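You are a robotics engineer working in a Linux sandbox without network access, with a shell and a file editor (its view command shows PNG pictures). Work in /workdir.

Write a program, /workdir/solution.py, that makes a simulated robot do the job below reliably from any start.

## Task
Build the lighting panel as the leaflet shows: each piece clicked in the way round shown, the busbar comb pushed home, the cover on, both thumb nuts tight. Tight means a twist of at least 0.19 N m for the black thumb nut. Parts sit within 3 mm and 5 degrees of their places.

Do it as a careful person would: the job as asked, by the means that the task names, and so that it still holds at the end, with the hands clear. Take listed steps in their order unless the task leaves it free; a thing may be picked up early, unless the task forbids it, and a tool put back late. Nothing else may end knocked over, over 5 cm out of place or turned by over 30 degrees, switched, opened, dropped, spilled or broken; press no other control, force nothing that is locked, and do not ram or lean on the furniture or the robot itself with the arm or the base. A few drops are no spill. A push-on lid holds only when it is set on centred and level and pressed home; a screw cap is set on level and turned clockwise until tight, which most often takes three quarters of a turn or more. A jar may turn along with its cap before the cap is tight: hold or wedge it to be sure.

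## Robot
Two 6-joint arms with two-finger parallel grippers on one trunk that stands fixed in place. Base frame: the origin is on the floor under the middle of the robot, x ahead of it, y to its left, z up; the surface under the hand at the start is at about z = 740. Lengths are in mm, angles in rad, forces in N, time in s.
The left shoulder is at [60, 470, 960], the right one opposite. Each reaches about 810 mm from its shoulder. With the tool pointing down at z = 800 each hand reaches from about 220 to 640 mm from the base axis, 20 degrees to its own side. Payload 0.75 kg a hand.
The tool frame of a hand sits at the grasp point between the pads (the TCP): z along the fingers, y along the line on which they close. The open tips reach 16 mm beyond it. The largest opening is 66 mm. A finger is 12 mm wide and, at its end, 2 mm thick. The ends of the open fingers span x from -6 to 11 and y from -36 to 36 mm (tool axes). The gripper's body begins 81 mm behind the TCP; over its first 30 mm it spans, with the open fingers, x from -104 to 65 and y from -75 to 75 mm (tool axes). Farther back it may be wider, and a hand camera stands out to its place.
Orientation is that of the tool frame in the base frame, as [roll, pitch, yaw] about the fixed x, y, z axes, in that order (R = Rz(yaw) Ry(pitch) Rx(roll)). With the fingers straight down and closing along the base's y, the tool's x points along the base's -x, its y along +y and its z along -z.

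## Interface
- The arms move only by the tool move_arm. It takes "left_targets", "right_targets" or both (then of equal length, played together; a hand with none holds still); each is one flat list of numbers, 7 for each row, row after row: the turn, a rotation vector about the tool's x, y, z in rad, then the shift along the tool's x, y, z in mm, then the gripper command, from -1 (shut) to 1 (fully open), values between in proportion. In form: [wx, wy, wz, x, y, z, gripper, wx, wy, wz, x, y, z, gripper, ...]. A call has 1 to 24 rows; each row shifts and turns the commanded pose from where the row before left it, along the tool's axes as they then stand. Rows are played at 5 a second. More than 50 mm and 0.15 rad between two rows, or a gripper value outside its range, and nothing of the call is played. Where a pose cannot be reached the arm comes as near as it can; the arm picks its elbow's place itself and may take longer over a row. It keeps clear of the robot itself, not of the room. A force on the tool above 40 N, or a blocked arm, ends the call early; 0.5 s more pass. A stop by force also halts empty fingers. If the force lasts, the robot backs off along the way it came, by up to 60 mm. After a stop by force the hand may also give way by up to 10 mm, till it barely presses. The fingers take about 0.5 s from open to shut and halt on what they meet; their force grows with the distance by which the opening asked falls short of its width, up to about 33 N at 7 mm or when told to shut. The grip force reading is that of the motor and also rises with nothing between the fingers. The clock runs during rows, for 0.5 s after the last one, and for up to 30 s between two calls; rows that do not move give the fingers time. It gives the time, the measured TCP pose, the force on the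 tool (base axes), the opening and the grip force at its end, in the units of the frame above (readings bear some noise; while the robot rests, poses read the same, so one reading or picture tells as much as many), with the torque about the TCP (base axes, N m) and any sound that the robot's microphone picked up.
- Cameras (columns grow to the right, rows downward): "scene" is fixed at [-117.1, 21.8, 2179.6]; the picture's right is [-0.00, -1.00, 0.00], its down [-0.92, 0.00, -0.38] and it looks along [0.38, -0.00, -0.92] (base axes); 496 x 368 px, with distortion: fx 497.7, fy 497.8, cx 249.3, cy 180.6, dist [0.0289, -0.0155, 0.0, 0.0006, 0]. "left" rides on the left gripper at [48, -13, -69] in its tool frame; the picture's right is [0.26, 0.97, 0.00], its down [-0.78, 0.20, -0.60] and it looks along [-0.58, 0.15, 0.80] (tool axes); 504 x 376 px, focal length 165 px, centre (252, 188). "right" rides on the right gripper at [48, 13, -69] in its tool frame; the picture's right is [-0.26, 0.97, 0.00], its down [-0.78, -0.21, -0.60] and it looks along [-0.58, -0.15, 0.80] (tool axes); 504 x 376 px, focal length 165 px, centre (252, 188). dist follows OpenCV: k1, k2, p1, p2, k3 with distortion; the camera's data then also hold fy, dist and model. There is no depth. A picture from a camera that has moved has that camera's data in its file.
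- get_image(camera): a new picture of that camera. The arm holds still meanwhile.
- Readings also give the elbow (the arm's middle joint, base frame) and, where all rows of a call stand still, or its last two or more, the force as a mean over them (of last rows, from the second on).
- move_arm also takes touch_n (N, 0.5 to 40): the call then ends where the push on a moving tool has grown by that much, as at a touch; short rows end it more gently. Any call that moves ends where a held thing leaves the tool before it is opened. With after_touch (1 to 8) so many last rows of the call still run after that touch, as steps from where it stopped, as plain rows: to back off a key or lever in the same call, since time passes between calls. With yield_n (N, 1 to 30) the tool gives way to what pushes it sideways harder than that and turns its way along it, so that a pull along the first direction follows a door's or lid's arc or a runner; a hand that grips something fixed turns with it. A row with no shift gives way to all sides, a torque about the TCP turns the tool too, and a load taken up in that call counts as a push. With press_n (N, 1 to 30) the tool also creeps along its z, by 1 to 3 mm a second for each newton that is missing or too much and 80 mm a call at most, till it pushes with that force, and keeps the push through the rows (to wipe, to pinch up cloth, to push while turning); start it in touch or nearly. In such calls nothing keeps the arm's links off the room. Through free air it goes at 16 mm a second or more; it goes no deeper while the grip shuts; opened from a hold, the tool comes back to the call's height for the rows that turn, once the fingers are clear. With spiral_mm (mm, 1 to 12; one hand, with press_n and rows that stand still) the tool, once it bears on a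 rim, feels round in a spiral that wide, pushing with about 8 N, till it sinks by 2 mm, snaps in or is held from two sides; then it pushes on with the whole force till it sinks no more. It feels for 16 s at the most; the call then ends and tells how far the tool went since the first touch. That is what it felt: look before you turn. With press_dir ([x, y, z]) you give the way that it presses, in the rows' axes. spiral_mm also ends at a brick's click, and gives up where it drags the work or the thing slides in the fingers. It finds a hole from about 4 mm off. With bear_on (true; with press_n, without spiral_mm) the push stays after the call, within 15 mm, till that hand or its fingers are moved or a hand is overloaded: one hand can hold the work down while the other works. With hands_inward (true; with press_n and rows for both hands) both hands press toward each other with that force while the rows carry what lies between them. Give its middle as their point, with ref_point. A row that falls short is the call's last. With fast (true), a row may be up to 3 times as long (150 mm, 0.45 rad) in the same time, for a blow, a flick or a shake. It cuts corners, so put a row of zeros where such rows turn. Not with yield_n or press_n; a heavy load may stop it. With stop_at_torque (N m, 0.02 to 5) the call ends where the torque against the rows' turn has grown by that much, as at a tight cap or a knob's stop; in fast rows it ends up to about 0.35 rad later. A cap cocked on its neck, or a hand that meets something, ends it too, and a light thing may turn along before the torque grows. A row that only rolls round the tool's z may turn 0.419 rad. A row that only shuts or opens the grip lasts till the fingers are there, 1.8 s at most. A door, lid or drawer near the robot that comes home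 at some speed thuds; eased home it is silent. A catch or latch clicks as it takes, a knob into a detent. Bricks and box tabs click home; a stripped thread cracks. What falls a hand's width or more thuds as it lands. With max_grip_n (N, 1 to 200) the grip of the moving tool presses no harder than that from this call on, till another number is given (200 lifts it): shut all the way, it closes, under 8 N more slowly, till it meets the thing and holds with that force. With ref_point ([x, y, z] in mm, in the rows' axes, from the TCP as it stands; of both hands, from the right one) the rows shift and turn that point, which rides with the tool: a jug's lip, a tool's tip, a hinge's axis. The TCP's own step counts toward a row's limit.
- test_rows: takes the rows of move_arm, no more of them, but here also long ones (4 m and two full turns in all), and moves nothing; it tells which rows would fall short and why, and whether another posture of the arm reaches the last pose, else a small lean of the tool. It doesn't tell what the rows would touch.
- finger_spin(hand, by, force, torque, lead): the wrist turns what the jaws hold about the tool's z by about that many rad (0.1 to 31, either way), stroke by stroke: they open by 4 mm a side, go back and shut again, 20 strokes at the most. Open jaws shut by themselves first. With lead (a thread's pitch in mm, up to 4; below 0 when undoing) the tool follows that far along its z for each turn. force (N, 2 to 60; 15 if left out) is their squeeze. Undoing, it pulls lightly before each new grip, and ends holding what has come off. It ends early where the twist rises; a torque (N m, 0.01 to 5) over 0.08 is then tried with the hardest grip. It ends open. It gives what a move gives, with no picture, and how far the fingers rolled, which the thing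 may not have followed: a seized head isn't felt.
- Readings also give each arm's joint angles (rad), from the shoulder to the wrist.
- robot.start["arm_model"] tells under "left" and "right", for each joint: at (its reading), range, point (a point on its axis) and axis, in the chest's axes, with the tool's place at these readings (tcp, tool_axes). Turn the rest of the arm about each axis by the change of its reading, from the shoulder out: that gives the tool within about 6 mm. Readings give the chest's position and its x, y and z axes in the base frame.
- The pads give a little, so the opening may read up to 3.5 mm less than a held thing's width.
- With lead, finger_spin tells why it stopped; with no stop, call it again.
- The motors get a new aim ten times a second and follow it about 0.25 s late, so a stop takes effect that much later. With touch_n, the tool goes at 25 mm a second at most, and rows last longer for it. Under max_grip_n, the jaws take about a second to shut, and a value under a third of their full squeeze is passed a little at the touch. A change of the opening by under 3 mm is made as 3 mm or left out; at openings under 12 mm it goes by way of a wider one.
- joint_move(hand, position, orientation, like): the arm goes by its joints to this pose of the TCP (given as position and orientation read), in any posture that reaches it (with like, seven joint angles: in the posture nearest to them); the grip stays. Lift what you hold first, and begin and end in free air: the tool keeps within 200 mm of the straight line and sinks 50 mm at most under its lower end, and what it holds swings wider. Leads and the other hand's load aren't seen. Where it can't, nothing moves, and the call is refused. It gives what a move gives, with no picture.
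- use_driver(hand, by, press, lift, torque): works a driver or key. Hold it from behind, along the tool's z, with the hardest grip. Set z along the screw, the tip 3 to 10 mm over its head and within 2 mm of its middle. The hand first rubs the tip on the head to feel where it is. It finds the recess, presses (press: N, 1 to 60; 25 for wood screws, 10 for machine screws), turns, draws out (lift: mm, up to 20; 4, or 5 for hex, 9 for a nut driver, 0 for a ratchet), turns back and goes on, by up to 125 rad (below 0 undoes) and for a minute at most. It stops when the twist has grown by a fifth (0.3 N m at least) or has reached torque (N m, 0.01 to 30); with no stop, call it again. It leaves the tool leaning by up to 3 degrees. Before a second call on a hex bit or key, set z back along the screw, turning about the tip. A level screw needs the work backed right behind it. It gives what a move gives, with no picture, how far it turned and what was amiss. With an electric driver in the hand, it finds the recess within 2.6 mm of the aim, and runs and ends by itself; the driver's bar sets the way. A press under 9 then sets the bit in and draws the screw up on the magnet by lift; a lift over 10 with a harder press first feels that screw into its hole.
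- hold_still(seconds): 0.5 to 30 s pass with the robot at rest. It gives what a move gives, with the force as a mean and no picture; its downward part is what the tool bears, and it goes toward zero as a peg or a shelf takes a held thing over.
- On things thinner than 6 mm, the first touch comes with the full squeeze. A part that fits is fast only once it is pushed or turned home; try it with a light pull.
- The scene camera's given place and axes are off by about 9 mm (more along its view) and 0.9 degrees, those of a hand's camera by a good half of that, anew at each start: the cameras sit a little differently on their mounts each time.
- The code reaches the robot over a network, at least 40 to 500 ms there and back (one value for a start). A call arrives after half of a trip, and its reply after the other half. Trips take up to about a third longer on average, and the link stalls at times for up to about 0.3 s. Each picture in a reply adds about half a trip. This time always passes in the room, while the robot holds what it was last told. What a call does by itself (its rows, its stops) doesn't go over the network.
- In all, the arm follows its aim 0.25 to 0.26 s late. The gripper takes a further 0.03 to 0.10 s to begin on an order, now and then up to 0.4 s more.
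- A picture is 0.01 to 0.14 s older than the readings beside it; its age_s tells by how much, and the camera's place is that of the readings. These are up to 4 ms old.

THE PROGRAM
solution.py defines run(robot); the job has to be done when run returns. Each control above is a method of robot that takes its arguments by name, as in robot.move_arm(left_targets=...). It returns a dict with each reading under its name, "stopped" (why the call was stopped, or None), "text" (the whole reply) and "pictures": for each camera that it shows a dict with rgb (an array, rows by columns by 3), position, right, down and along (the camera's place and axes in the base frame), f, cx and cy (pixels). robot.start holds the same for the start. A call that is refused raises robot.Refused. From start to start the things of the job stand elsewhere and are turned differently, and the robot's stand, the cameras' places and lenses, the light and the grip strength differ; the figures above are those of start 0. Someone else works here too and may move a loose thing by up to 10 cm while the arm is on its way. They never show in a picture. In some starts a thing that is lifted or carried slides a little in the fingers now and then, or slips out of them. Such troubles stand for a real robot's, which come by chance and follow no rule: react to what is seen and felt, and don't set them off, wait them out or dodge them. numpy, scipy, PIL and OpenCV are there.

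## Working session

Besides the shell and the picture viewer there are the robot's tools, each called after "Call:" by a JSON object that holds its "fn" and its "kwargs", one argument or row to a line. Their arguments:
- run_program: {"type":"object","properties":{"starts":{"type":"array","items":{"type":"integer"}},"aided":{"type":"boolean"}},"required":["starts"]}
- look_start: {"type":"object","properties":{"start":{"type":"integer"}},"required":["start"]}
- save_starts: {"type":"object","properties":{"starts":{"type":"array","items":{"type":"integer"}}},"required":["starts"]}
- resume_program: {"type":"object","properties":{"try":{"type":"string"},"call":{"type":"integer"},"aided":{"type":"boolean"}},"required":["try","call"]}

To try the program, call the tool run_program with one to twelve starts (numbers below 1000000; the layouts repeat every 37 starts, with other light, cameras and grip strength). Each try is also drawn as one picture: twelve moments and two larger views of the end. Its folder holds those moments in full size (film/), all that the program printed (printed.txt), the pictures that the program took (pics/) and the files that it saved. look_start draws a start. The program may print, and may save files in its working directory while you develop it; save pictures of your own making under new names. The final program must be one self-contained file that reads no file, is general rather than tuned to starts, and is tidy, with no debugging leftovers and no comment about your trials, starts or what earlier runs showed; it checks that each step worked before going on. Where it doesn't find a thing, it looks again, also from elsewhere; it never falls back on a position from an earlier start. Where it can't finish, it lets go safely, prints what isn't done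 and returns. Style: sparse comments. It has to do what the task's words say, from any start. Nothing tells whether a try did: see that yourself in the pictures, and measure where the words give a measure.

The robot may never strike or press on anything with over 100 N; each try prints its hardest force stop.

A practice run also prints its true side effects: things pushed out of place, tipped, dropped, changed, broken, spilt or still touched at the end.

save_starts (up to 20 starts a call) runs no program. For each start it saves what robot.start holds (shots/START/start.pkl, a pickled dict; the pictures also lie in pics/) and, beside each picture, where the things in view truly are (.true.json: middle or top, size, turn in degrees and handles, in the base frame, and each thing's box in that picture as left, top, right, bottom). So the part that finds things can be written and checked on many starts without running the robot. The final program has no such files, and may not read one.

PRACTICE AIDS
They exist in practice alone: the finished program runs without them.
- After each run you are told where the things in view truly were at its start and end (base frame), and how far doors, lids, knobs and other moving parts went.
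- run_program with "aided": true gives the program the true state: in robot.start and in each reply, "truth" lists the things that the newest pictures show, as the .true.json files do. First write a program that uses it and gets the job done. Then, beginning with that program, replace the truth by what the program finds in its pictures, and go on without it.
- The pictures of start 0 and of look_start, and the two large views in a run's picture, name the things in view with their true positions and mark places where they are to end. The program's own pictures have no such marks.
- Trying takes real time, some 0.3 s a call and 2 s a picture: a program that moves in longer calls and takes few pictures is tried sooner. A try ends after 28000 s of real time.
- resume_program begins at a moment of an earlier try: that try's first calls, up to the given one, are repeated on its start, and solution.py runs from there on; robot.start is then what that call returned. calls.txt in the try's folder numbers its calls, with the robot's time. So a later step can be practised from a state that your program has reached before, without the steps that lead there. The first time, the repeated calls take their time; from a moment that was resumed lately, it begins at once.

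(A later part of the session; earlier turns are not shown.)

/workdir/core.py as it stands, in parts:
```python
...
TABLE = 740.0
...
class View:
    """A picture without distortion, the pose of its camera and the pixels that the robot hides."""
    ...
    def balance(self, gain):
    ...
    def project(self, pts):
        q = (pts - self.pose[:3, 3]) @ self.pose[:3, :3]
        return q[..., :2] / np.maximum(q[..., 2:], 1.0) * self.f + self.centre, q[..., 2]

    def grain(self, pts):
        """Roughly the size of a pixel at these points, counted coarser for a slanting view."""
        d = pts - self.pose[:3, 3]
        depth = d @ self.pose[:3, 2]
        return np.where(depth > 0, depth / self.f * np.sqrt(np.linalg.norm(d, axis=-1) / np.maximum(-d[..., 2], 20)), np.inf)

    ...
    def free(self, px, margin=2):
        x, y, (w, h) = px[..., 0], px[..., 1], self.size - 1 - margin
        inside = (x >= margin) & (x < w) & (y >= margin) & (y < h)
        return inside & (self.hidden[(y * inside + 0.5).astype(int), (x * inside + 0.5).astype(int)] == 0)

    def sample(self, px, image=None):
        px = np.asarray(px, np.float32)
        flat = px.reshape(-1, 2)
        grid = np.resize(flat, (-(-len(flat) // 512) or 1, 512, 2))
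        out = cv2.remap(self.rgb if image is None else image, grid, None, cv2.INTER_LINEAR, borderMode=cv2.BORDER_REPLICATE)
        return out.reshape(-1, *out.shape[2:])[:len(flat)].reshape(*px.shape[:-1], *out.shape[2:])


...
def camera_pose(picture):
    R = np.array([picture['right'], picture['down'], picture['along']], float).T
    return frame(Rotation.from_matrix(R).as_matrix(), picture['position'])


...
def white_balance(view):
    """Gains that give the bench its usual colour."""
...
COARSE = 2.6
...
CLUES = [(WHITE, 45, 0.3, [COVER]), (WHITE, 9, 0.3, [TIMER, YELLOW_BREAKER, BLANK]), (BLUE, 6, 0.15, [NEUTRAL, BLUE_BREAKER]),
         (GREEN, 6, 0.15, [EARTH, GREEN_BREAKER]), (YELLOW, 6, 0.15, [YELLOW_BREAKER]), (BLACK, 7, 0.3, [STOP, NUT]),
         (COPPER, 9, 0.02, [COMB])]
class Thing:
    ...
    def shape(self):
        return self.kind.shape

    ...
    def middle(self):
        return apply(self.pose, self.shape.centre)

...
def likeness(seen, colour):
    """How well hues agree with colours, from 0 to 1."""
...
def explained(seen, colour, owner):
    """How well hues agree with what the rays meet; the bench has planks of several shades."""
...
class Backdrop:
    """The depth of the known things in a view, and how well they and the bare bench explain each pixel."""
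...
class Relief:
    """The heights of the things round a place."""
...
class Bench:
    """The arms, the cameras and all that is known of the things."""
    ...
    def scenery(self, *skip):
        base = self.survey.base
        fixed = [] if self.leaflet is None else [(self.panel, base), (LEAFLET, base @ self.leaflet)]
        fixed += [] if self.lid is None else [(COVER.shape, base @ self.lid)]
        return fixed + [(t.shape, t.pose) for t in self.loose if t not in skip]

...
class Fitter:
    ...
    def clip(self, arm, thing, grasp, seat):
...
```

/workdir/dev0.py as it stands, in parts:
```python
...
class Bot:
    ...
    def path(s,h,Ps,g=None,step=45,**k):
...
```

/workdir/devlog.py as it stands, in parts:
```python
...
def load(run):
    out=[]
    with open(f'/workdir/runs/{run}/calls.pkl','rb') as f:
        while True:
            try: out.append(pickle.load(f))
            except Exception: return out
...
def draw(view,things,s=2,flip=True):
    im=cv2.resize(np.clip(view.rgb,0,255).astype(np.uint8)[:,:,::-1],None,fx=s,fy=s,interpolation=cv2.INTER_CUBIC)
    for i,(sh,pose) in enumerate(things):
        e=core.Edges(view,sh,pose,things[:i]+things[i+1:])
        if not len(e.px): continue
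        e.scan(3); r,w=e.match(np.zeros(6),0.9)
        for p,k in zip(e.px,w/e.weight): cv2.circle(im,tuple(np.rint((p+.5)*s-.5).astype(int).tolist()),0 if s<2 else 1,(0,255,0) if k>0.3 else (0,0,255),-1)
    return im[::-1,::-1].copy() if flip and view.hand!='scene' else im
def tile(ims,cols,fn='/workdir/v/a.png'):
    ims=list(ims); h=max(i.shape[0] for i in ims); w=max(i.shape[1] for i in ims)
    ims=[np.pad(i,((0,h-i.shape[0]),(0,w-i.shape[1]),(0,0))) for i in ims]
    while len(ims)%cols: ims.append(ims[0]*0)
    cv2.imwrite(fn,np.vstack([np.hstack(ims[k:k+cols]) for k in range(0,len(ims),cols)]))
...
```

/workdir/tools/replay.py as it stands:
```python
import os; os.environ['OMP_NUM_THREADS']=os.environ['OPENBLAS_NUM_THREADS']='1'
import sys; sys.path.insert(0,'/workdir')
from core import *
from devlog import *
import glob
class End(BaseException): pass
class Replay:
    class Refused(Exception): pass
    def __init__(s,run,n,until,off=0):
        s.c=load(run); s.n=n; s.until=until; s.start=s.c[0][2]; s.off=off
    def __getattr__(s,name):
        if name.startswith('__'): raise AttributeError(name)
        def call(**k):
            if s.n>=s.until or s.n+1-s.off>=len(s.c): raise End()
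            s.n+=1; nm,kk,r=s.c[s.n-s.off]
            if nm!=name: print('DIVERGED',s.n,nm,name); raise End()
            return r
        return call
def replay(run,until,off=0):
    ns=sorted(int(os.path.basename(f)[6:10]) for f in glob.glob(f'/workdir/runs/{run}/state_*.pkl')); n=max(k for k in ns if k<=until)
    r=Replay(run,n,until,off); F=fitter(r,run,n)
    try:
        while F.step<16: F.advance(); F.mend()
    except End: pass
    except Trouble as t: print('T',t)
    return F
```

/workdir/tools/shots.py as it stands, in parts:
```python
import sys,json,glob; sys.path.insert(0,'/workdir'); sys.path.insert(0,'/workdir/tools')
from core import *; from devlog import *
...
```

```bash
cd /workdir && cat src/65_find.py src/70_bench.py
```

```text
# ---------------------------------------------------------------- finding things

COARSE = 2.6
ON_BENCH = spread((4, 4, 1.2), (0.4, 0.4, 3))
LEAFLET = Shape([(-222, 222, -8, 6, 0, 316, WHITE)])
FAMILY = {kind: (kind,) for kind, _ in STEPS} | {
    kind: family for family in ((MAIN, TRIP, TIMER), (GREEN_BREAKER, YELLOW_BREAKER, BLUE_BREAKER)) for kind in family}
CLUES = [(WHITE, 45, 0.3, [COVER]), (WHITE, 9, 0.3, [TIMER, YELLOW_BREAKER, BLANK]), (BLUE, 6, 0.15, [NEUTRAL, BLUE_BREAKER]),
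         (GREEN, 6, 0.15, [EARTH, GREEN_BREAKER]), (YELLOW, 6, 0.15, [YELLOW_BREAKER]), (BLACK, 7, 0.3, [STOP, NUT]),
         (COPPER, 9, 0.02, [COMB])]


class Thing:
    """A loose part; votes hold the evidence for each of its variants, grain that of its best picture."""

    def __init__(self, kind, pose):
        self.kind, self.pose = kind, pose
        self.votes, self.grain, self.looks = np.zeros(len(variants(kind, pose))).reshape(len(FAMILY[kind]), -1), np.inf, 0

    @property
    def shape(self):
        return self.kind.shape

    @property
    def middle(self):
        return apply(self.pose, self.shape.centre)

    @property
    def margin(self):
        return np.inf if self.votes.size < 2 else np.diff(np.sort(self.votes.ravel()))[-1]

    @property
    def doubt(self):
        lies_flat = (norm(self.pose - settled(self.kind, self.pose)) < 1e-3
                     and apply(self.pose, self.shape.corners)[:, 2].min() < TABLE + 1)
        return ON_BENCH if lies_flat else spread(3, 3)

    def claim(self, views, others):
        """How well the thing explains the views."""
        fit = Fit(views[0], self.shape, self.pose, self.doubt, others)
        poses = self.pose, settled(self.kind, fit.pose)
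        return fit.share * max(0, *(weigh(views, self.shape, pose, others).gain for pose in poses))

    def vote(self, view, others, close=False):
        """Adds the evidence of a view's colours, and of its edges if it is a close one."""
        if self.margin < (np.inf if close else 1500):
            votes = [weigh([view], kind.shape, pose, others, 5000).gain
                     + (25 * Fit(view, kind.shape, pose, spread(0.5, 0.5), others).support if close else 0)
                     for kind, pose in variants(self.kind, self.pose)]
            self.votes += np.reshape(votes, self.votes.shape)

    def become(self, kind):
        """Takes a kind of its family, the way round that has the most votes."""
        self.kind, votes = kind, self.votes[FAMILY[kind].index(kind)]
        if votes[-1] > votes[0] + 25:
            self.pose, self.votes = self.pose @ kind.mistakes[0], self.votes[:, ::-1].copy()


def likeness(seen, colour):
    """How well hues agree with colours, from 0 to 1."""
    want = hues(np.asarray(colour, np.float32))
    vivid = np.maximum(np.hypot(want[..., 1] - 0.15, 2 * want[..., 2]) - 0.25, 0)
    bright, warm, green = np.moveaxis(seen - want, -1, 0)
    warm = warm / (np.where(warm < 0, 0.11, 0.065) + 0.3 * vivid + 0.18 * np.clip(4.8 - want[..., 0], 0, 1))
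    return np.exp(-0.5 * ((bright / np.where(bright < 0, 0.5, 0.35)) ** 2 + warm ** 2 + (green / (0.04 + 0.15 * vivid)) ** 2))


def explained(seen, colour, owner):
    """How well hues agree with what the rays meet; the bench has planks of several shades."""
    bright, warm, green = np.moveaxis(seen, -1, 0)
    warm = warm - np.clip(warm, 0.28 + 0.3 * np.clip(5.05 - bright, 0, 0.3), 0.55)
    bench = np.exp(-0.5 * ((np.minimum(bright - 4.9, 0) / 0.45) ** 2 + (np.maximum(bright - 5.3, 0) / 0.12) ** 2
                           + (warm / 0.05) ** 2 + ((green - 0.02) / 0.04) ** 2))
    return np.where(owner < 0, 0.85 * bench, likeness(seen, colour))


def patch(view, shape, pose, count):
    """Points over what a view shows of a shape: pixels, depths, colours and the area that each stands for."""
    box, depth = view.project(apply(pose, shape.corners))
    lo, hi = np.clip([box.min(0), box.max(0)], -150, view.size + 149)
    pitch = max(1.0, np.sqrt(np.prod(hi - lo) / count))
    px = np.mgrid[lo[0] + pitch / 2:hi[0]:pitch, lo[1] + pitch / 2:hi[1]:pitch].reshape(2, -1).T
    depth, colour, owner = cast([(shape, pose)], view.pose[:3, 3], view.rays(px[:len(px) * (depth.max() > 0)]))
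    k = np.flatnonzero(owner == 0)
    return px[k], depth[k], colour[k], pitch * pitch


Weight = collections.namedtuple('Weight', 'gain agreement lead shown')


def weigh(views, shape, pose, others, count=800):
    """The pixels that a shape explains better than the other things do. Per pixel in view, how well and how much better
    it explains them. The share of it that is in view."""
    own = rival = seen = whole = 1e-6
    for view in views:
        px, depth, colour, area = patch(view, shape, pose, count)
        behind, *backdrop = cast(others, view.pose[:3, 3], view.rays(px))
        hue, shown = view.sample(px, view.hue), area * (view.free(px, 0) & (behind > depth - 3))
        own, rival = own + likeness(hue, colour) @ shown, rival + explained(hue, *backdrop) @ shown
        seen, whole = seen + shown.sum(), whole + area * len(px) + 1
    return Weight(own - rival, own / seen, (own - rival) / seen, seen / whole)


class Backdrop:
    """The depth of the known things in a view, and how well they and the bare bench explain each pixel."""

    def __init__(self, view, things):
        grid = np.moveaxis(np.mgrid[0.5:view.size[1]:2, 0.5:view.size[0]:2][::-1], 0, -1)
        depth, colour, owner = (cv2.resize(np.float32(v).reshape(*grid.shape[:2], -1), view.hidden.shape[::-1], interpolation=0)
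                                for v in cast(things, view.pose[:3, 3], view.rays(grid.reshape(-1, 2))))
        self.view, self.depth = view, depth
        self.like = np.float32(explained(view.hue, colour, owner))
        self.covered = cv2.dilate(np.uint8(owner >= 0), np.ones((5, 5), np.uint8)) > 0

    def gains(self, px, depth, colour):
        """How much better these colours explain the pixels."""
        seen = self.view.free(px, 0) & (self.view.sample(px, self.depth) > depth - 8)
        return (likeness(self.view.sample(px, self.view.hue), colour) - self.view.sample(px, self.like)) * seen

    def slide(self, shape, pose, shifts):
        """The gains of a shape at a pose after each of these shifts."""
        view = self.view
        px, depth, colour, area = patch(view, shape, pose, 220)
        pts = view.pose[:3, 3] + view.rays(px) * depth[:, None]
        return self.gains(*view.project(pts + shifts[:, None]), colour).sum(1) * area


def find_leaflet(sightings):
    """The leaflet's pose in the base's frame, by its print; sightings are (view, the base's pose in it)."""
    x, z = np.mgrid[-204:205:12, 8:301:12].reshape(2, -1)
    ink = 0.35 * (np.abs((x + 70) % 134 - 67) < 46) * (np.abs((z - 8) % 88 - 44) < 27) * (z < 270)
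    ink = ink * np.where((x < -70) & (z > 180), 3, 1) + 0.45 * (x < 24) * (z > 280)
    pts, best = np.c_[x, 0 * x, z], np.array([0.0, 250, 0])
    for reach, step in (((144, 80, 12), (16, 16, 4)), ((18, 24, 4), (6, 6, 2))):
        tries = best + np.array(list(itertools.product(*[range(-r, r + 1, s) for r, s in zip(reach, step)])))
        poses = np.array([frame(rot(Z * a * DEG) @ rot(X * -0.5), (x, y, 0)) for x, y, a in tries])
        score = 0
        for view, base in sightings:
            px, depth = view.project(spanned(base @ poses, pts))
            seen = view.free(px) & (depth > 0)
            count = seen.sum(1) + 1e-6
            a, b = (seen * (v - (seen * v).sum(1)[:, None] / count[:, None]) for v in (-view.sample(px, view.hue[..., 0]), ink))
            score = score + np.sqrt(count) * (a * b).sum(1) / np.sqrt((a * a).sum(1) * (b * b).sum(1) + 1)
        best = tries[score.argmax()]
    return poses[score.argmax()]


def colour_cast(views, base):
    """Gains that would give the base its known colours."""
    misses = []
    for view in views:
        px, _, colour, _ = patch(view, BASE, base, 3000)
        misses.append((hues(colour) - view.sample(px, view.hue))[view.free(px) & (colour[:, 0] > 100)])
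    return np.exp(1.12 * np.linalg.solve(HUE, np.median(np.vstack([np.zeros(3), *misses]), axis=0)))


def settled(kind, pose):
    """The nearest pose in which a part lies flat on the bench, unless it leans or lies on something else."""
    k, middle = np.abs(pose[2, :3]).argmax(), apply(pose, kind.shape.centre)
    up = pose[:3, k] * np.sign(pose[2, k])
    flat = kind.resting(rot(np.cross(up, Z) * np.arccos(min(up[2], 1)) / max(norm(up[:2]), 1e-9)) @ pose[:3, :3], middle)
    return flat if middle[2] - apply(flat, kind.shape.centre)[2] < 5 and up[2] > np.cos(5 * DEG) else pose


def variants(kind, pose):
    """The parts that share a body with this one, each both ways round."""
    return [(other, pose @ turn) for other in FAMILY[kind] for turn in (np.eye(4), *kind.mistakes)]


def plausible(kind, share, weight, slack=1.0):
    lead = weight.lead + max(share - kind.clarity, 0) * (slack < 0.7)
    return share > kind.clarity * slack and weight.agreement > 0.4 * slack and lead > 0.2 * (slack - 0.9)


def disc(radius, steps=7):
    grid = np.mgrid[-steps:steps + 1, -steps:steps + 1, 0:1].reshape(3, -1).T * radius / steps
    return grid[np.linalg.norm(grid, axis=1) < 1.05 * radius]


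def guesses(backdrop, px, kinds):
    """Kinds and rough poses on the bench that may explain a pixel and what lies round it."""
    found = []
    for kind in kinds:
        shifts = disc(0.7 * kind.shape.radius + 5)
        for R in kind.rests[:2]:
            middle = backdrop.view.on_plane(px, apply(kind.resting(R, X), kind.shape.centre)[2])[0]
            turns = (0,) if kind is NUT else range(0, 180 if R is FLAT[0] and len(kind.turns) > 1 else 360, 15)
            poses = [kind.resting(rot(Z * a * DEG) @ R, middle) for a in turns]
            gains = np.array([backdrop.slide(kind.shape, pose, shifts) for pose in poses])
            best = gains.max(1)
            peaks = np.flatnonzero((best >= np.roll(best, 1)) & (best >= np.roll(best, -1)))
            found += [(best[k], kind, shifted(poses[k], shifts[gains[k].argmax()])) for k in peaks[np.argsort(-best[peaks])[:2]]]
    most = max(gain for gain, _, _ in found)
    return [(kind, pose) for gain, kind, pose in found if gain > 0.5 * most or kind is COMB]


def tumbles(kind):
    """Orientations all round, with those on a face among them."""
    if kind is NUT:
        ups = [(np.sin(a), 0, np.cos(a)) for a in np.arange(0, 181, 15) * DEG]
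    else:
        ups = [(np.sin(a) * np.cos(b), np.sin(a) * np.sin(b), np.cos(a))
               for a in np.arange(0, 41 if kind is COVER else 181, 18) * DEG
               for b in np.linspace(0, 2 * np.pi, max(1, 4 * round(5 * np.sin(a))), False) if b < 6.28 / len(kind.turns)]
    tilts = [Rotation.align_vectors([Z], [up])[0].as_matrix() for up in ups]
    return [rot(Z * a * DEG) @ R for R in tilts for a in range(0, 360, 18)]


class Relief:
    """The heights of the things round a place."""

    def __init__(self, things, middle, radius):
        self.corner, steps = middle[:2] - radius, np.arange(0, 2 * radius, 2.0)
        xs, ys = np.meshgrid(steps + self.corner[0], steps + self.corner[1], indexing='ij')
        self.places = np.dstack([xs, ys, np.zeros_like(xs)])
        eye = np.r_[middle[:2], 2e4]
        depth = cast(things, eye, (self.places.reshape(-1, 3) - eye) / 2e4)[0]
        self.places[..., 2] = cv2.dilate(2e4 - depth.reshape(len(steps), -1), np.ones((2, 2)))

    def drop(self, pts, shifts):
        """Sets the heights of level shifts so that the points come to lie on the things."""
        i, j = (np.clip((pts[:, k] + shifts[:, k, None] - self.corner[k]) / 2, 0, len(self.places) - 1).astype(int)
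                for k in (0, 1))
        return np.c_[shifts[:, :2], (self.places[i, j, 2] - pts[:, 2]).max(1)]


def fallen_guesses(kind, backdrops, relief, middle):
    """Rough poses, any way up, in which a part would lie near a place and explain the views."""
    pts, shifts, found = skin(kind.shape, max(5, kind.shape.radius / 15)), disc(0.5 * kind.shape.radius + 8, 5), []
    for R in tumbles(kind):
        pose = frame(R, middle - R @ kind.shape.centre)
        lower = apply(pose, pts)
        moves = relief.drop(lower[lower[:, 2] < middle[2] + 3], shifts)
        found.append((backdrops[0].slide(kind.shape, pose, moves), pose, moves))
    found = sorted(found, key=lambda f: -f[0].max())[:max(100, len(found) // 5)]
    found = [(gains + sum(b.slide(kind.shape, pose, moves) for b in backdrops[1:]), pose, moves) for gains, pose, moves in found]
    poses = [shifted(pose, moves[gains.argmax()]) for gains, pose, moves in sorted(found, key=lambda f: -f[0].max())]
    flat = [pose for pose in poses if np.abs(pose[2, :3]).max() > 0.999]
    return poses[:14] + flat[:8]


def fit_all(views, shape, pose, cov, others):
    """The pose that suits several views, and the mean share of its edges that they show."""
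    for _ in range(2):
        fits = []
        for view in views:
            fits.append(Fit(view, shape, pose, cov, others))
            if fits[-1].share > 0.25:
                pose, cov = fits[-1].pose, np.linalg.inv(np.linalg.inv(cov) + fits[-1].info / 4) + spread(1.0, 0.7)
    return pose, np.average([fit.share for fit in fits], weights=[fit.edges.weight.sum() + 1e-6 for fit in fits])


def lookalikes(thing, view):
    """Other kinds and poses that would show much the same outline."""
    kind, pose = thing.kind, thing.pose
    if thing.doubt is not ON_BENCH or kind in (NUT, COVER):
        return []
    if len(FAMILY[kind]) == 1:
        turned = twisted(pose, np.r_[0, 0, 0, Z * np.pi], apply(pose, (kind.shape.lo[0] + kind.shape.hi[0]) / 2))
        slid = [(kind, pose @ frame(p=X * x)) for x in (-36, -18, 18, 36) if kind is COMB]
        return [(kind, turned)] * int(kind is COMB or pose[2, 2] < 0.9) + slid
    if abs(pose[2, 1]) > 0.1:
        return []
    other = YELLOW_BREAKER if kind in FAMILY[TIMER] else TIMER
    if abs(pose[2, 0]) < 0.9:
        return [(other, pose @ frame(p=X * x)) for x in (-9, 9)]
    top = view.project(thing.middle + Z * kind.shape.bounds[1, 0])[0]
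    return [(other, other.resting(pose[:3, :3], view.on_plane(top, TABLE + 2 * other.shape.bounds[1, 0])[0]))]


def clash(kind, pose, things):
    """Whether a part would lie within other things; the leaflet's place is known only roughly."""
    things = [(shape, at @ frame(p=Y * 25 * (shape is LEAFLET))) for shape, at in things]
    return clearance(apply(pose, kind.flesh)[None], 0.0, things, 0)[0] < -3


# ---------------------------------------------------------------- what is on the bench

def clearance(pts, berth, things, floor=TABLE):
    """For each row of points, the least room left to the things and the bench, up to 20 mm."""
    room = np.minimum(pts[..., 2] - floor, 20 + berth)
    lo, hi = pts.min((0, 1)) - 20, pts.max((0, 1)) + 20
    for shape, pose in things:
        box = apply(pose, shape.corners)
        if (box.min(0) < hi).all() and (box.max(0) > lo).all():
< truncated lines 286-397 >
...in np.roll(np.argsort(cost), -7 * rank)[:90] if self.room(arm, M[k:k + 1])[0] > 12)
        for k in itertools.islice(free, 1):
            self.park(self.other(arm))
            self.travel(arm, q[k])
            return self.picture(arm)
        return None

    def calibrate(self):
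        """Finds the base and the leaflet, and the errors of the joints' readings from views of the base."""
        views = [self.picture(arm, self.robot.start['pictures'][hand]) for hand, arm in self.arms.items()]
        seen = [(view, fit.pose) for view in views if (fit := self.sight_base(view, True))]
        scene = View(self.robot.start['pictures']['scene'], camera_pose(self.robot.start['pictures']['scene']))
        scene.balance(white_balance(scene))
        for arm, y in itertools.product(self.arms.values(), (0, 150, -100)):
            view = None if seen else self.go_and_look(arm, np.array([400, y * arm.side, TABLE]), 360)
            seen += [(view, fit.pose)] if view and (fit := self.sight_base(view, True)) else []
        if not seen:
            raise Trouble('the base was not found')
        seen += [(scene, fit.pose)] if (fit := find_base(scene)) else []
        self.leaflet = find_leaflet(seen)
        for arm in self.arms.values():
            for k, (distance, rank) in enumerate(((330, 0), (300, 4), (240, 8), (260, 12), (220, 2))):
                view = self.go_and_look(arm, apply(self.survey.base, Z * 10), distance, rank)
                seen += [(view, fit.pose)] if view and (fit := self.sight_base(view, k < 2)) else []
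        self.leaflet = find_leaflet(seen)
        views = [view for view, _ in seen if view.hand]
        for view in views:
            view.pose = self.survey.camera(view.hand, view.angles)
        for hand in HANDS:
            own = [view for view in views if view.hand == hand]
            self.gains[hand] = self.gains[hand] * colour_cast(own, self.survey.base)
            for view in own:
                view.balance(self.gains[hand])
        return views

    def sight_base(self, view, afresh=False):
        """Fits the base in a view and refines the survey by it."""
        fits = [find_base(view)] if afresh else []
        if self.survey.sightings:
            fits.append(Fit(view, self.panel, self.survey.base, self.survey.doubt(view), self.scenery()[1:]))
        fit = max((f for f in fits if f and f.share > 0.33), key=lambda f: f.support, default=None)
        if fit:
            self.survey.add(view, fit)
        return fit

    def short(self, kind):
        """How many parts with the body of this kind are not accounted for."""
        kinds = self.fitted + [thing.kind for thing in self.loose]
        return sum(k in FAMILY[kind] for k, _ in STEPS) - sum(k in FAMILY[kind] for k in kinds)

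    def wanted(self, kind):
        """Whether to look for such a part; one too many is allowed, as a known one may have been moved."""
        return self.short(kind) > -any(t.kind in FAMILY[kind] and kind is not COVER for t in self.loose)

    def sort_out(self, family):
        """Shares the kinds of a family that are still to be fitted out among its things, by their votes."""
        things = [t for t in self.loose if t.kind in family]
        slots = [family.index(kind) for kind, _ in STEPS[len(self.fitted):] if kind in family]
        votes = [t.votes.max(1) - t.votes.max() + 25 * (np.array(family) == t.kind) for t in things]
        votes = np.reshape(votes, (-1, len(family)))
        given = dict(zip(*linear_sum_assignment(-votes[:, slots])))
        for i, thing in enumerate(things):
            thing.become(family[slots[given[i]] if i in given else votes[i].argmax()])

    def observe(self, view, earlier=(), discover=True):
        """Brings what is known of the loose things up to date with a view."""
        held = [arm.load for arm in self.arms.values()]
        for thing in list(self.loose):
            if thing in self.loose and thing not in held and view.grain(thing.middle) < COARSE:
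                self.check(thing, view, earlier)
        if discover and any(self.short(kind) > 0 for kind in FAMILY):
            self.discover(view, earlier)
        for family in set(FAMILY.values()):
            self.sort_out(family)

    def check(self, thing, view, earlier):
        others, grain = self.scenery(thing), view.grain(thing.middle)
        if weigh([view], thing.shape, thing.pose, others).shown < (0.3 if thing.kind is COVER else 0.6):
            return
        thing.looks += 1
        if (thing.looks < 3 or grain < 1.1 * thing.grain) and self.examine(view, earlier, lookalikes(thing, view)):
            return
        fit, sharp = Fit(view, thing.shape, thing.pose, thing.doubt, others), grain < 1.3 * thing.grain
        if not plausible(thing.kind, fit.share, weigh([view], thing.shape, fit.pose, others), 0.65 if sharp else 0.5):
            return self.forget(thing, thing.doubt is not ON_BENCH)
        thing.pose, thing.grain = settled(thing.kind, fit.pose) if sharp else thing.pose, min(grain, thing.grain)
        thing.vote(view, others)

    def discover(self, view, earlier):
        """Examines the patches of a view that have the colour of a missing part."""
        backdrop = Backdrop(view, self.scenery())
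        places = np.moveaxis(np.mgrid[190:830:3.0, -740:740:3.0, TABLE + 15:TABLE + 16], 0, -1)[:, :, 0]
        px = view.project(places)[0]
        usable = view.free(px) & (view.grain(places) < COARSE)
        for colour, blur, least, kinds in CLUES:
            like, untried, failures = likeness(view.hue, colour), usable.copy(), 0
            while failures < 3 and any(map(self.wanted, kinds)):
                clue = view.sample(px, np.float32(np.maximum(like - backdrop.like, 0) * ~backdrop.covered)) * usable
                clue = cv2.GaussianBlur(clue, (0, 0), blur / 3) * untried
                peak = np.unravel_index(clue.argmax(), clue.shape)
                if clue[peak] < least:
                    break
                found = self.examine(view, earlier, guesses(backdrop, px[peak], kinds))
                untried &= np.linalg.norm(places - places[peak], axis=2) > (1.5 if found else 4) * blur
                failures += not found
                if found:
                    self.examine(view, earlier, lookalikes(found, view))
                    backdrop = Backdrop(view, self.scenery())

    def examine(self, view, earlier, rough):
        """Takes in the guess that explains the views best, if need be in place of things that were misread."""
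        best, most = None, 0
        for kind, pose in rough:
            size, others = 0.06 * kind.shape.radius + 2, self.scenery(*self.in_the_way(kind, pose))
            kind, pose = max(variants(kind, pose), key=lambda v: weigh([view], v[0].shape, v[1], others, 400).gain)
            fit = Fit(view, kind.shape, pose, spread((size, size, 1), (0.3, 0.3, 7)), others)
            if fit.share < kind.clarity:
                continue
            pose = settled(kind, fit.pose)
            rivals = self.in_the_way(kind, pose)
            others = self.scenery(*rivals)
            here = weigh([view], kind.shape, fit.pose, others)
            shown = here.shown > (0.4 if kind is COVER else 0.65)
            if plausible(kind, fit.share, here) and shown and not clash(kind, pose, others):
                views = [view] + [v for v in earlier if v.grain(pose[:3, 3]) < COARSE]
                weight = weigh(views, kind.shape, pose, others)
                gain = weight.gain * fit.share - 1.03 * sum(rival.claim(views, others) for rival in rivals)
                if gain > most and plausible(kind, fit.share, weight, 0.8):
                    best, most = (Thing(kind, pose), rivals, views), gain
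        return best and self.admit(*best)

    def admit(self, thing, rivals, views):
        self.loose = [t for t in self.loose if t not in rivals] + [thing]
        thing.grain, thing.looks = views[0].grain(thing.middle), max([t.looks for t in rivals], default=0)
        for view in views:
            thing.vote(view, self.scenery(thing))
        return thing

    def in_the_way(self, kind, pose):
        held = [arm.load for arm in self.arms.values()]
        return [t for t in self.loose if t not in held and clash(kind, pose, [(t.shape, t.pose)])]

    def forget(self, thing, fell=False):
        say('   forget', thing.kind.name, thing.middle)
        self.loose.remove(thing)
        self.lost.append((thing.kind, thing.middle, fell))

    def look(self, target, distance, rank=0, side=np.zeros(3)):
        """A view of a place by the nearer hand that can give one, in a list that is empty if neither can."""
        for arm in sorted(self.arms.values(), key=lambda a: norm(a.root - target) + 150 * bool(a.load) - 60 * a.away):
            view = self.go_and_look(arm, target, distance, rank, side)
            if view:
                return [view]
        return []

    def search(self, kinds, near=None, views=()):
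        """Looks the bench over, nearest to a place first, until these kinds of part are accounted for."""
        spots = np.mgrid[230:791:35, -700:701:35, TABLE + 10:TABLE + 11].reshape(3, -1).T
        local = apply(inv(self.survey.base @ self.leaflet), spots)
        reached = np.hypot(spots[:, 0] - 60, np.abs(spots[:, 1]) - 470) < 760
        spots = spots[reached & ((np.abs(local[:, 0]) > 220) | (local[:, 1] < -20))]
        apart = np.exp(-((spots[:, None] - spots) ** 2).sum(2) / 2 / 110 ** 2)
        middle, scale = (self.survey.base[:3, 3], 600) if near is None else (near, 90)
        weight = np.exp(-np.linalg.norm(spots - middle, axis=1) / scale)
        grain = np.full(len(spots), np.inf)
        for distance, limit, rank in ((250, 2.1, 0), (190, 1.4, 3)):
            earlier = []
            for _ in range(16 if near is None else 6):
                for view in views:
                    self.observe(view, earlier)
                    earlier.append(view)
                    px, depth = view.project(spots)
                    open_view = view.free(px, 20) & (cast(self.scenery(), view.pose[:3, 3], view.rays(px))[0] > depth - 60)
                    grain = np.where(open_view, np.minimum(grain, view.grain(spots)), grain)
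                views = []
                if all(self.short(kind) <= 0 for kind in kinds):
                    return
                if (grain < limit).all():
                    break
                k = (apart @ (weight * (grain >= limit)) * (grain >= limit)).argmax()
                views, grain[apart[k] > 0.85] = self.look(spots[k], distance, rank), 0

    def retrieve(self, kind, near):
        """Looks round a place for a part that has fallen, and may lie any way up and on other things."""
        for offset in (0 * X, -120 * X, 140 * Y, -140 * Y, 120 * X):
            spot = np.r_[(near + offset)[:2], TABLE + 20]
            views = [view for side in (0 * X, Y - 0.4 * X, -Y - 0.4 * X)
                     for view in self.look(spot, 170 + kind.shape.radius, 0, 0.7 * side)]
            for view in views:
                self.observe(view, discover=False)
            if views and self.rummage(kind, views, spot):
                return self.sort_out(FAMILY[kind])

    def recall(self, needed):
        """Looks for the parts that have gone missing, and all over for one of the kind that is needed."""
        lost, self.lost = self.lost, []
        for kind, near, fell in reversed(lost):
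            if fell and self.short(kind) > 0:
                self.retrieve(kind, near)
            if self.short(kind) > 0:
                self.search([kind], near)
            if not fell and self.short(kind) > 0:
                self.retrieve(kind, near)
        if self.short(needed) > 0 and not any(t.kind is needed for t in self.loose):
            self.search([needed])
            for y in (0, 330, -330):
                if self.short(needed) > 0:
                    self.retrieve(needed, np.array([450, y, TABLE]))

    def rummage(self, kind, views, spot):
        others = self.scenery()
        backdrops, relief = [Backdrop(view, others) for view in views], Relief(others, spot, 260)
        places, clue, count = relief.places + Z * 10, 0, 0.7
        colours = [kind.shape.colour[0]] + [colour for colour, *_, kinds in CLUES if kind in kinds]
        for backdrop in backdrops:
            view = backdrop.view
            like = np.max([likeness(view.hue, np.multiply(colour, shade)) for colour in colours for shade in (1, 0.7)], axis=0)
            px, depth = view.project(places)
            seen = view.free(px) & (view.grain(places) < COARSE) & (view.sample(px, backdrop.depth) > depth - 10)
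            clue, count = clue + view.sample(px, np.float32(np.maximum(like - backdrop.like, 0))) * seen, count + seen
        clue = clue / count * (places[..., 0] > 200) * (places[..., 2] < TABLE + 100)
        clue = cv2.GaussianBlur(clue, (0, 0), kind.shape.radius / 6 + 2)
        due, at = STEPS[len(self.fitted)]
        seats = [self.survey.base @ frame(p=at + short) for short in (0 * Z, COMB_WAY if kind is COMB else 5 * Z) if kind is due]
        best, most, sure = None, 0, False
        for _ in range(4):
            middle = places[np.unravel_index(clue.argmax(), clue.shape)]
            clue[np.linalg.norm((places - middle)[..., :2], axis=2) < kind.shape.radius + 10] = 0
            patch = middle + disc(kind.shape.radius)
            backdrops.sort(key=lambda b: -b.view.free(b.view.project(patch)[0]).mean() / b.view.grain(middle))
            views = [b.view for b in backdrops]
            for pose in seats + fallen_guesses(kind, backdrops, relief, middle):
                pose, share = fit_all(views, kind.shape, pose, spread(0.06 * kind.shape.radius + 2, 8), others)
                weight = weigh(views, kind.shape, pose, others)
                seated = any(norm(gap(seat, pose, kind.shape.centre)[:3]) < 5 for seat in seats)
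                possible = seated or apply(pose, kind.skin)[:, 2].min() > TABLE - 5.5 and not clash(kind, pose, others)
                if possible and plausible(kind, share, weight, 0.92) and weight.gain * share > most:
                    best, most, sure = Thing(kind, settled(kind, pose)), weight.gain * share, weight.lead > 0.1
            if sure:
                break
        return best and self.admit(best, [], views)

    def take_stock(self):
        """Finds the base and all the parts, and looks at the fronts of those that could be mistaken."""
        self.search(FAMILY, views=self.calibrate())
        for thing in list(self.loose):
            if thing in self.loose and thing.margin < 120:
                for view in self.look(thing.middle, 170, 0, thing.pose[:3, 2] * [1, 1, 0]):
                    self.observe(view)
        self.open_up()

    def open_up(self):
        self.floor = TABLE
        corners = [apply(pose, shape.corners)[:, :2] for shape, pose in self.scenery() if shape is not LEAFLET]
        self.used = cv2.convexHull(np.float32(np.vstack(corners)))
```

```bash
cd /workdir && export OMP_NUM_THREADS=1 OPENBLAS_NUM_THREADS=1 && cat > /tmp/r2.py <<'E'
import sys; sys.path.insert(0,'/workdir/tools')
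from replay import *
import core
ob=cv2.GaussianBlur; keep={}
orum=Bench.rummage
def rum(self,kind,views,spot):
    keep['v']=list(views); keep['spot']=spot; keep['kind']=kind; keep['self']=self
    raise End()
Bench.rummage=rum
F=replay('059_start392',419)
self=keep['self']; kind=keep['kind']; views=keep['v']; spot=keep['spot']
print(kind.name,spot,[(t.kind.name,t.middle.round()) for t in self.loose])
others = self.scenery()
backdrops, relief = [Backdrop(view, others) for view in views], Relief(others, spot, 260)
places, clue, count = relief.places + Z * 10, 0, 0.7
colours = [kind.shape.colour[0]] + [colour for colour, *_, kinds in CLUES if kind in kinds]
ims=[]
for backdrop in backdrops:
    view = backdrop.view
    like = np.max([likeness(view.hue, np.multiply(colour, shade)) for colour in colours for shade in (1, 0.7)], axis=0)
    px, depth = view.project(places)
    seen = view.free(px) & (view.grain(places) < COARSE) & (view.sample(px, backdrop.depth) > depth - 10)
    g=np.float32(np.maximum(like - backdrop.like, 0))
    ims.append(cv2.cvtColor(np.uint8(g*255),cv2.COLOR_GRAY2RGB))
    clue, count = clue + view.sample(px, g) * seen, count + seen
clue = clue / count * (places[..., 0] > 200) * (places[..., 2] < TABLE + 100)
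c2 = cv2.GaussianBlur(clue, (0, 0), kind.shape.radius / 6 + 2)
def im(c): return cv2.resize(cv2.cvtColor(np.uint8(np.clip(c*255,0,255))[::-1,::-1],cv2.COLOR_GRAY2RGB),(504,376))
print(c2.max())
tile([draw(v,[(t.shape,t.pose) for t in F.bench.loose],1) for v in views]+ims+[im(clue),im(c2)],3)
E
python /tmp/r2.py | tail -5; grep -n "def tile" -A12 devlog.py
```

```text
  trouble at call 404
Setback: the blue breaker slipped.
   forget blue breaker [ 325.9 -445.7  806.7]
blue breaker [ 325.88 -445.65  760.  ] [('white panel cover', array([365., 184., 766.])), ('white blanking piece', array([ 602., -264.,  749.])), ('busbar comb', array([566., -25., 748.])), ('black end stop', array([ 714., -653.,  745.])), ('grey time switch', array([ 579., -465.,  758.])), ('black thumb nut', array([ 588., -369.,  749.])), ('black thumb nut', array([ 484., -580.,  749.])), ('black end stop', array([ 711., -652.,  745.]))]
0.24694839256821396
77:def tile(ims,cols,fn='/workdir/v/a.png'):
78-    ims=list(ims); h=max(i.shape[0] for i in ims); w=max(i.shape[1] for i in ims)
79-    ims=[np.pad(i,((0,h-i.shape[0]),(0,w-i.shape[1]),(0,0))) for i in ims]
80-    while len(ims)%cols: ims.append(ims[0]*0)
81-    cv2.imwrite(fn,np.vstack([np.hstack(ims[k:k+cols]) for k in range(0,len(ims),cols)]))
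82-def compare(b,T):
83-    """things vs truth, after removing the common shift"""
84-    T=[t for t in T if t['name'] in KINDS]; out=[]; d=[]
85-    for t in T:
86-        c=np.array(t['centre']); th=min(b.loose,key=lambda x:np.linalg.norm(x.middle-c),default=None); d.append((t,th,th.middle-c))
87-    m=np.median([x[2] for x in d],axis=0); bad=[]
88-    for t,th,e in d:
89-        if np.linalg.norm(e-m)>9 or th.kind.name!=t['name']: bad.append((t['name'],th.kind.name,(e-m).round()))
```

View /workdir/v/a.png

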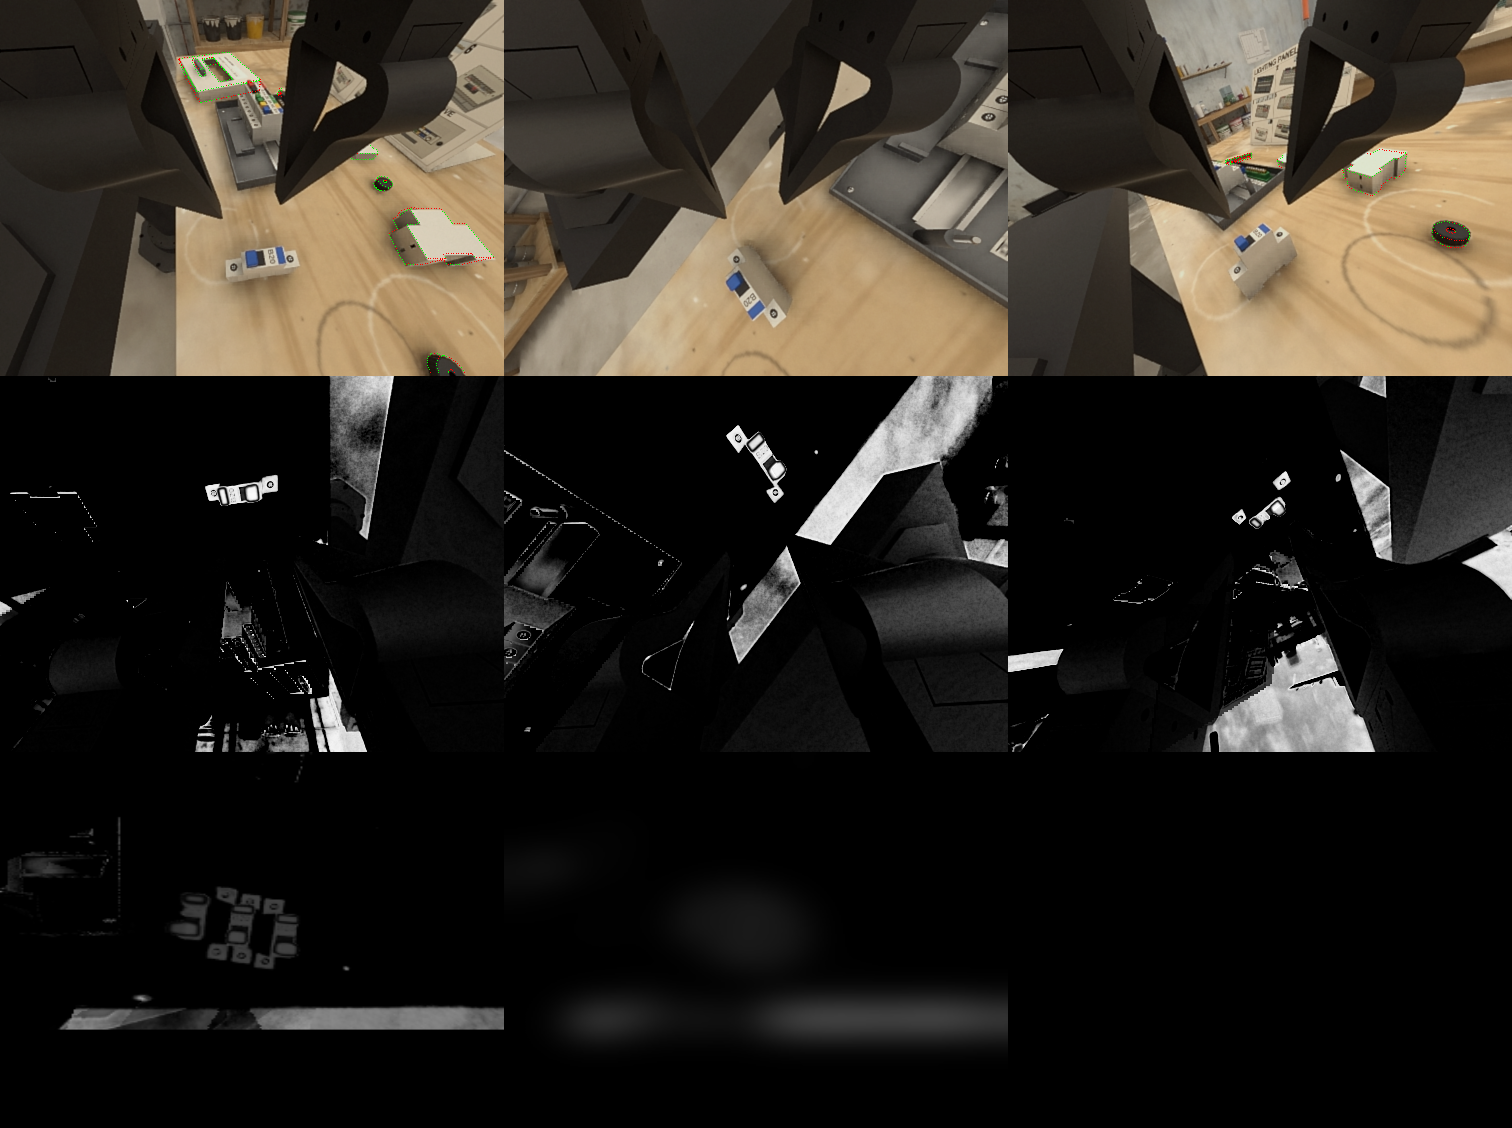

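```bash
cd /workdir && export OMP_NUM_THREADS=1 OPENBLAS_NUM_THREADS=1 && cat > /tmp/e1.py <<'E'
import sys; sys.path.insert(0,'/workdir')
from core import *
import pickle
out=[]
for s in range(37):
    st=pickle.load(open(f'/workdir/shots/{s}/start.pkl','rb'))
    p=st['pictures']['scene']; v=View(p,camera_pose(p)); v.balance(white_balance(v))
    pl=np.moveaxis(np.mgrid[100:400:2.0,-650:650:10.0,TABLE:TABLE+1],0,-1)[:,:,0]
    px=v.project(pl)[0]; ok=v.free(px)
    like=explained(v.sample(px,v.hue),np.full(pl.shape,128.),np.full(pl.shape[:2],-1))*ok
    prof=np.percentile(like,70,axis=1); k=np.argmax(prof>0.5*prof[-30:].mean())
    out.append(100+2*k)
print(out)
E
python /tmp/e1.py; sed -n 1,135p src/70_bench.py
```

```text
[np.int64(198), np.int64(220), np.int64(194), np.int64(216), np.int64(226), np.int64(268), np.int64(238), np.int64(196), np.int64(290), np.int64(200), np.int64(252), np.int64(186), np.int64(220), np.int64(194), np.int64(192), np.int64(212), np.int64(190), np.int64(178), np.int64(246), np.int64(208), np.int64(238), np.int64(194), np.int64(212), np.int64(230), np.int64(170), np.int64(212), np.int64(198), np.int64(198), np.int64(200), np.int64(278), np.int64(190), np.int64(206), np.int64(234), np.int64(212), np.int64(168), np.int64(222), np.int64(190)]
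# ---------------------------------------------------------------- what is on the bench

def clearance(pts, berth, things, floor=TABLE):
    """For each row of points, the least room left to the things and the bench, up to 20 mm."""
    room = np.minimum(pts[..., 2] - floor, 20 + berth)
    lo, hi = pts.min((0, 1)) - 20, pts.max((0, 1)) + 20
    for shape, pose in things:
        box = apply(pose, shape.corners)
        if (box.min(0) < hi).all() and (box.max(0) > lo).all():
            local = (pts - pose[:3, 3]) @ pose[:3, :3]
            near = ((local > shape.bounds[0] - 15) & (local < shape.bounds[1] + 15)).all(-1)
            if near.any():
                room[near] = np.minimum(room[near], shape.distance(local[near]))
    return (room - berth).min(-1)


class Bench:
    """The arms, the cameras and all that is known of the things."""

    def __init__(self, robot):
        self.robot = robot
        self.arms = {hand: Arm(robot, hand, self.listen) for hand in HANDS}
        self.mounts = {hand: find_mount([(robot.start['pictures'][hand], arm.width)], usual_mount(arm.side))[0]
                       for hand, arm in self.arms.items()}
        self.survey = Survey(self.arms, self.mounts)
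        self.gains, self.heard, self.clicks, self.floor, self.lost = {}, '', 0, TABLE + 85, []
        self.panel, self.leaflet, self.lid, self.loose, self.fitted, self.used = BASE, None, None, [], [], None

    def listen(self, reply):
        self.heard += reply['text']
        self.clicks += reply['text'].count('snap') - reply['text'].count('pop')
        for arm in self.arms.values():
            arm.note(reply)
            if arm.load:
                arm.load.pose = arm.pose @ arm.hold

    @property
    def clicked(self):
        return self.heard.rfind('snap') > self.heard.rfind('pop')

    def other(self, arm):
        return self.arms[HANDS[arm.side > 0]]

    def scenery(self, *skip):
        base = self.survey.base
        fixed = [] if self.leaflet is None else [(self.panel, base), (LEAFLET, base @ self.leaflet)]
        fixed += [] if self.lid is None else [(COVER.shape, base @ self.lid)]
        return fixed + [(t.shape, t.pose) for t in self.loose if t not in skip]

    def picture(self, arm, picture=None):
        hand = arm.hand
        picture = picture or self.robot.get_image(camera=hand)['pictures'][hand]
        view = View(picture, self.survey.camera(hand, arm.read), hand, arm.read)
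        hide_fingers(view, self.mounts[hand], arm.width)
        self.other(arm).hide(view)
        if self.gains.get(hand) is None:
            self.gains[hand] = white_balance(view)
        if self.gains[hand] is not None:
            view.balance(self.gains[hand])
        return view

    def room(self, arm, M, width=None, skip=(), load=True):
        """Room that the hand, and what it holds, has at these poses."""
        things = self.scenery(arm.load, *skip) + [(PALM, self.other(arm).pose)]
        room = clearance(spanned(M, hand_points(arm.width if width is None else width)), BERTH, things, self.floor)
        if arm.load and load:
            room = np.minimum(room, clearance(spanned(M @ arm.hold, arm.load.kind.skin), 0.0, things))
        return np.minimum(room, off_stand(M) + 10)

    def within(self, place):
        """How far a place lies inside the part of the bench that things stood on."""
        return cv2.pointPolygonTest(self.used, place[:2].tolist(), True)

    def free_places(self, thing):
        """Spots with room for a thing, each with a cost for near neighbours."""
        grid = np.mgrid[250:661:15, -560:561:15].reshape(2, -1).T.astype(float)
        room = np.array([300.0 * (self.within(p) > 0.6 * thing.shape.radius) for p in grid])
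        for shape, pose in self.scenery(thing):
            hull = cv2.convexHull(apply(pose, shape.corners)[:, :2].astype(np.float32))
            room = np.minimum(room, [-cv2.pointPolygonTest(hull, p, True) for p in grid.tolist()])
        room -= thing.shape.radius
        places = []
        for k in np.argsort(np.linalg.norm(grid - [330, 0], axis=1) - 5 * np.minimum(room, 40)):
            if room[k] > 6 and len(places) < 18 and all(norm(grid[k] - p[:2]) > 65 for p, _ in places):
                places.append((np.r_[grid[k], TABLE], 0.8 * np.exp(-room[k] / 20)))
        if COVER in self.fitted:
            places += [(apply(self.survey.base, (x, y, 54)), 1.0)
                       for x, y in ((-95, -62), (95, -62), (-60, 60), (0, 60), (60, 60))]
        return places

    def travel(self, arm, goal):
        """Goes to these joint angles, by a higher or nearer way where that is needed."""
        arm.anchor()
        ends = arm.place(np.array([arm.q, goal]))
        least = self.room(arm, ends) - 1
        ways = []
        for reach, rise in itertools.product((600, 470, 370, 280), (0, 40, 80, 130, 200)):
            way = [arm.q, arm.raised(arm.q, rise, reach), arm.raised(goal, rise, reach), goal]
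            path = np.vstack([np.linspace(a, b, 2 + int(np.abs(b - a).max() / 0.04)) for a, b in itertools.pairwise(way)])
            M = arm.place(path)
            need = np.min([np.linalg.norm(M[:, :3, 3] - end[:3, 3], axis=1) * 0.1 + r for end, r in zip(ends, least)], axis=0)
            ways.append(((self.room(arm, M) - np.minimum(need, 12)).min(), way[1:]))
            if ways[-1][0] >= 0:
                break
        spare, way = max(ways, key=lambda w: w[0])
        if spare < -10:
            raise Trouble('no free way for the %s arm' % arm.hand)
        arm.follow(way)

    def park(self, *arms):
        for arm in arms or self.arms.values():
            if arm.away:
                self.travel(arm, arm.home)

    def go_and_look(self, arm, target, distance, rank=0, side=np.zeros(3)):
        """Takes a picture of a place from a free pose near the one that the arm is in, if possible from that side."""
        M = viewpoints(self.mounts[arm.hand], target, distance, attitudes())
        M = M[arm.room(M) > 3]
        q = arm.solve(M)
        cost = np.abs(q - arm.q) @ [1, 1, 1, 0.4, 0.4, 0.3] + 6 * (1 + M[:, 2, 2]) + 8 * M[:, :3, 2] @ side
        free = (k for k in np.roll(np.argsort(cost), -7 * rank)[:90] if self.room(arm, M[k:k + 1])[0] > 12)
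        for k in itertools.islice(free, 1):
            self.park(self.other(arm))
            self.travel(arm, q[k])
            return self.picture(arm)
        return None

    def calibrate(self):
        """Finds the base and the leaflet, and the errors of the joints' readings from views of the base."""
        views = [self.picture(arm, self.robot.start['pictures'][hand]) for hand, arm in self.arms.items()]
        seen = [(view, fit.pose) for view in views if (fit := self.sight_base(view, True))]
        scene = View(self.robot.start['pictures']['scene'], camera_pose(self.robot.start['pictures']['scene']))
        scene.balance(white_balance(scene))
        for arm, y in itertools.product(self.arms.values(), (0, 150, -100)):
            view = None if seen else self.go_and_look(arm, np.array([400, y * arm.side, TABLE]), 360)
```

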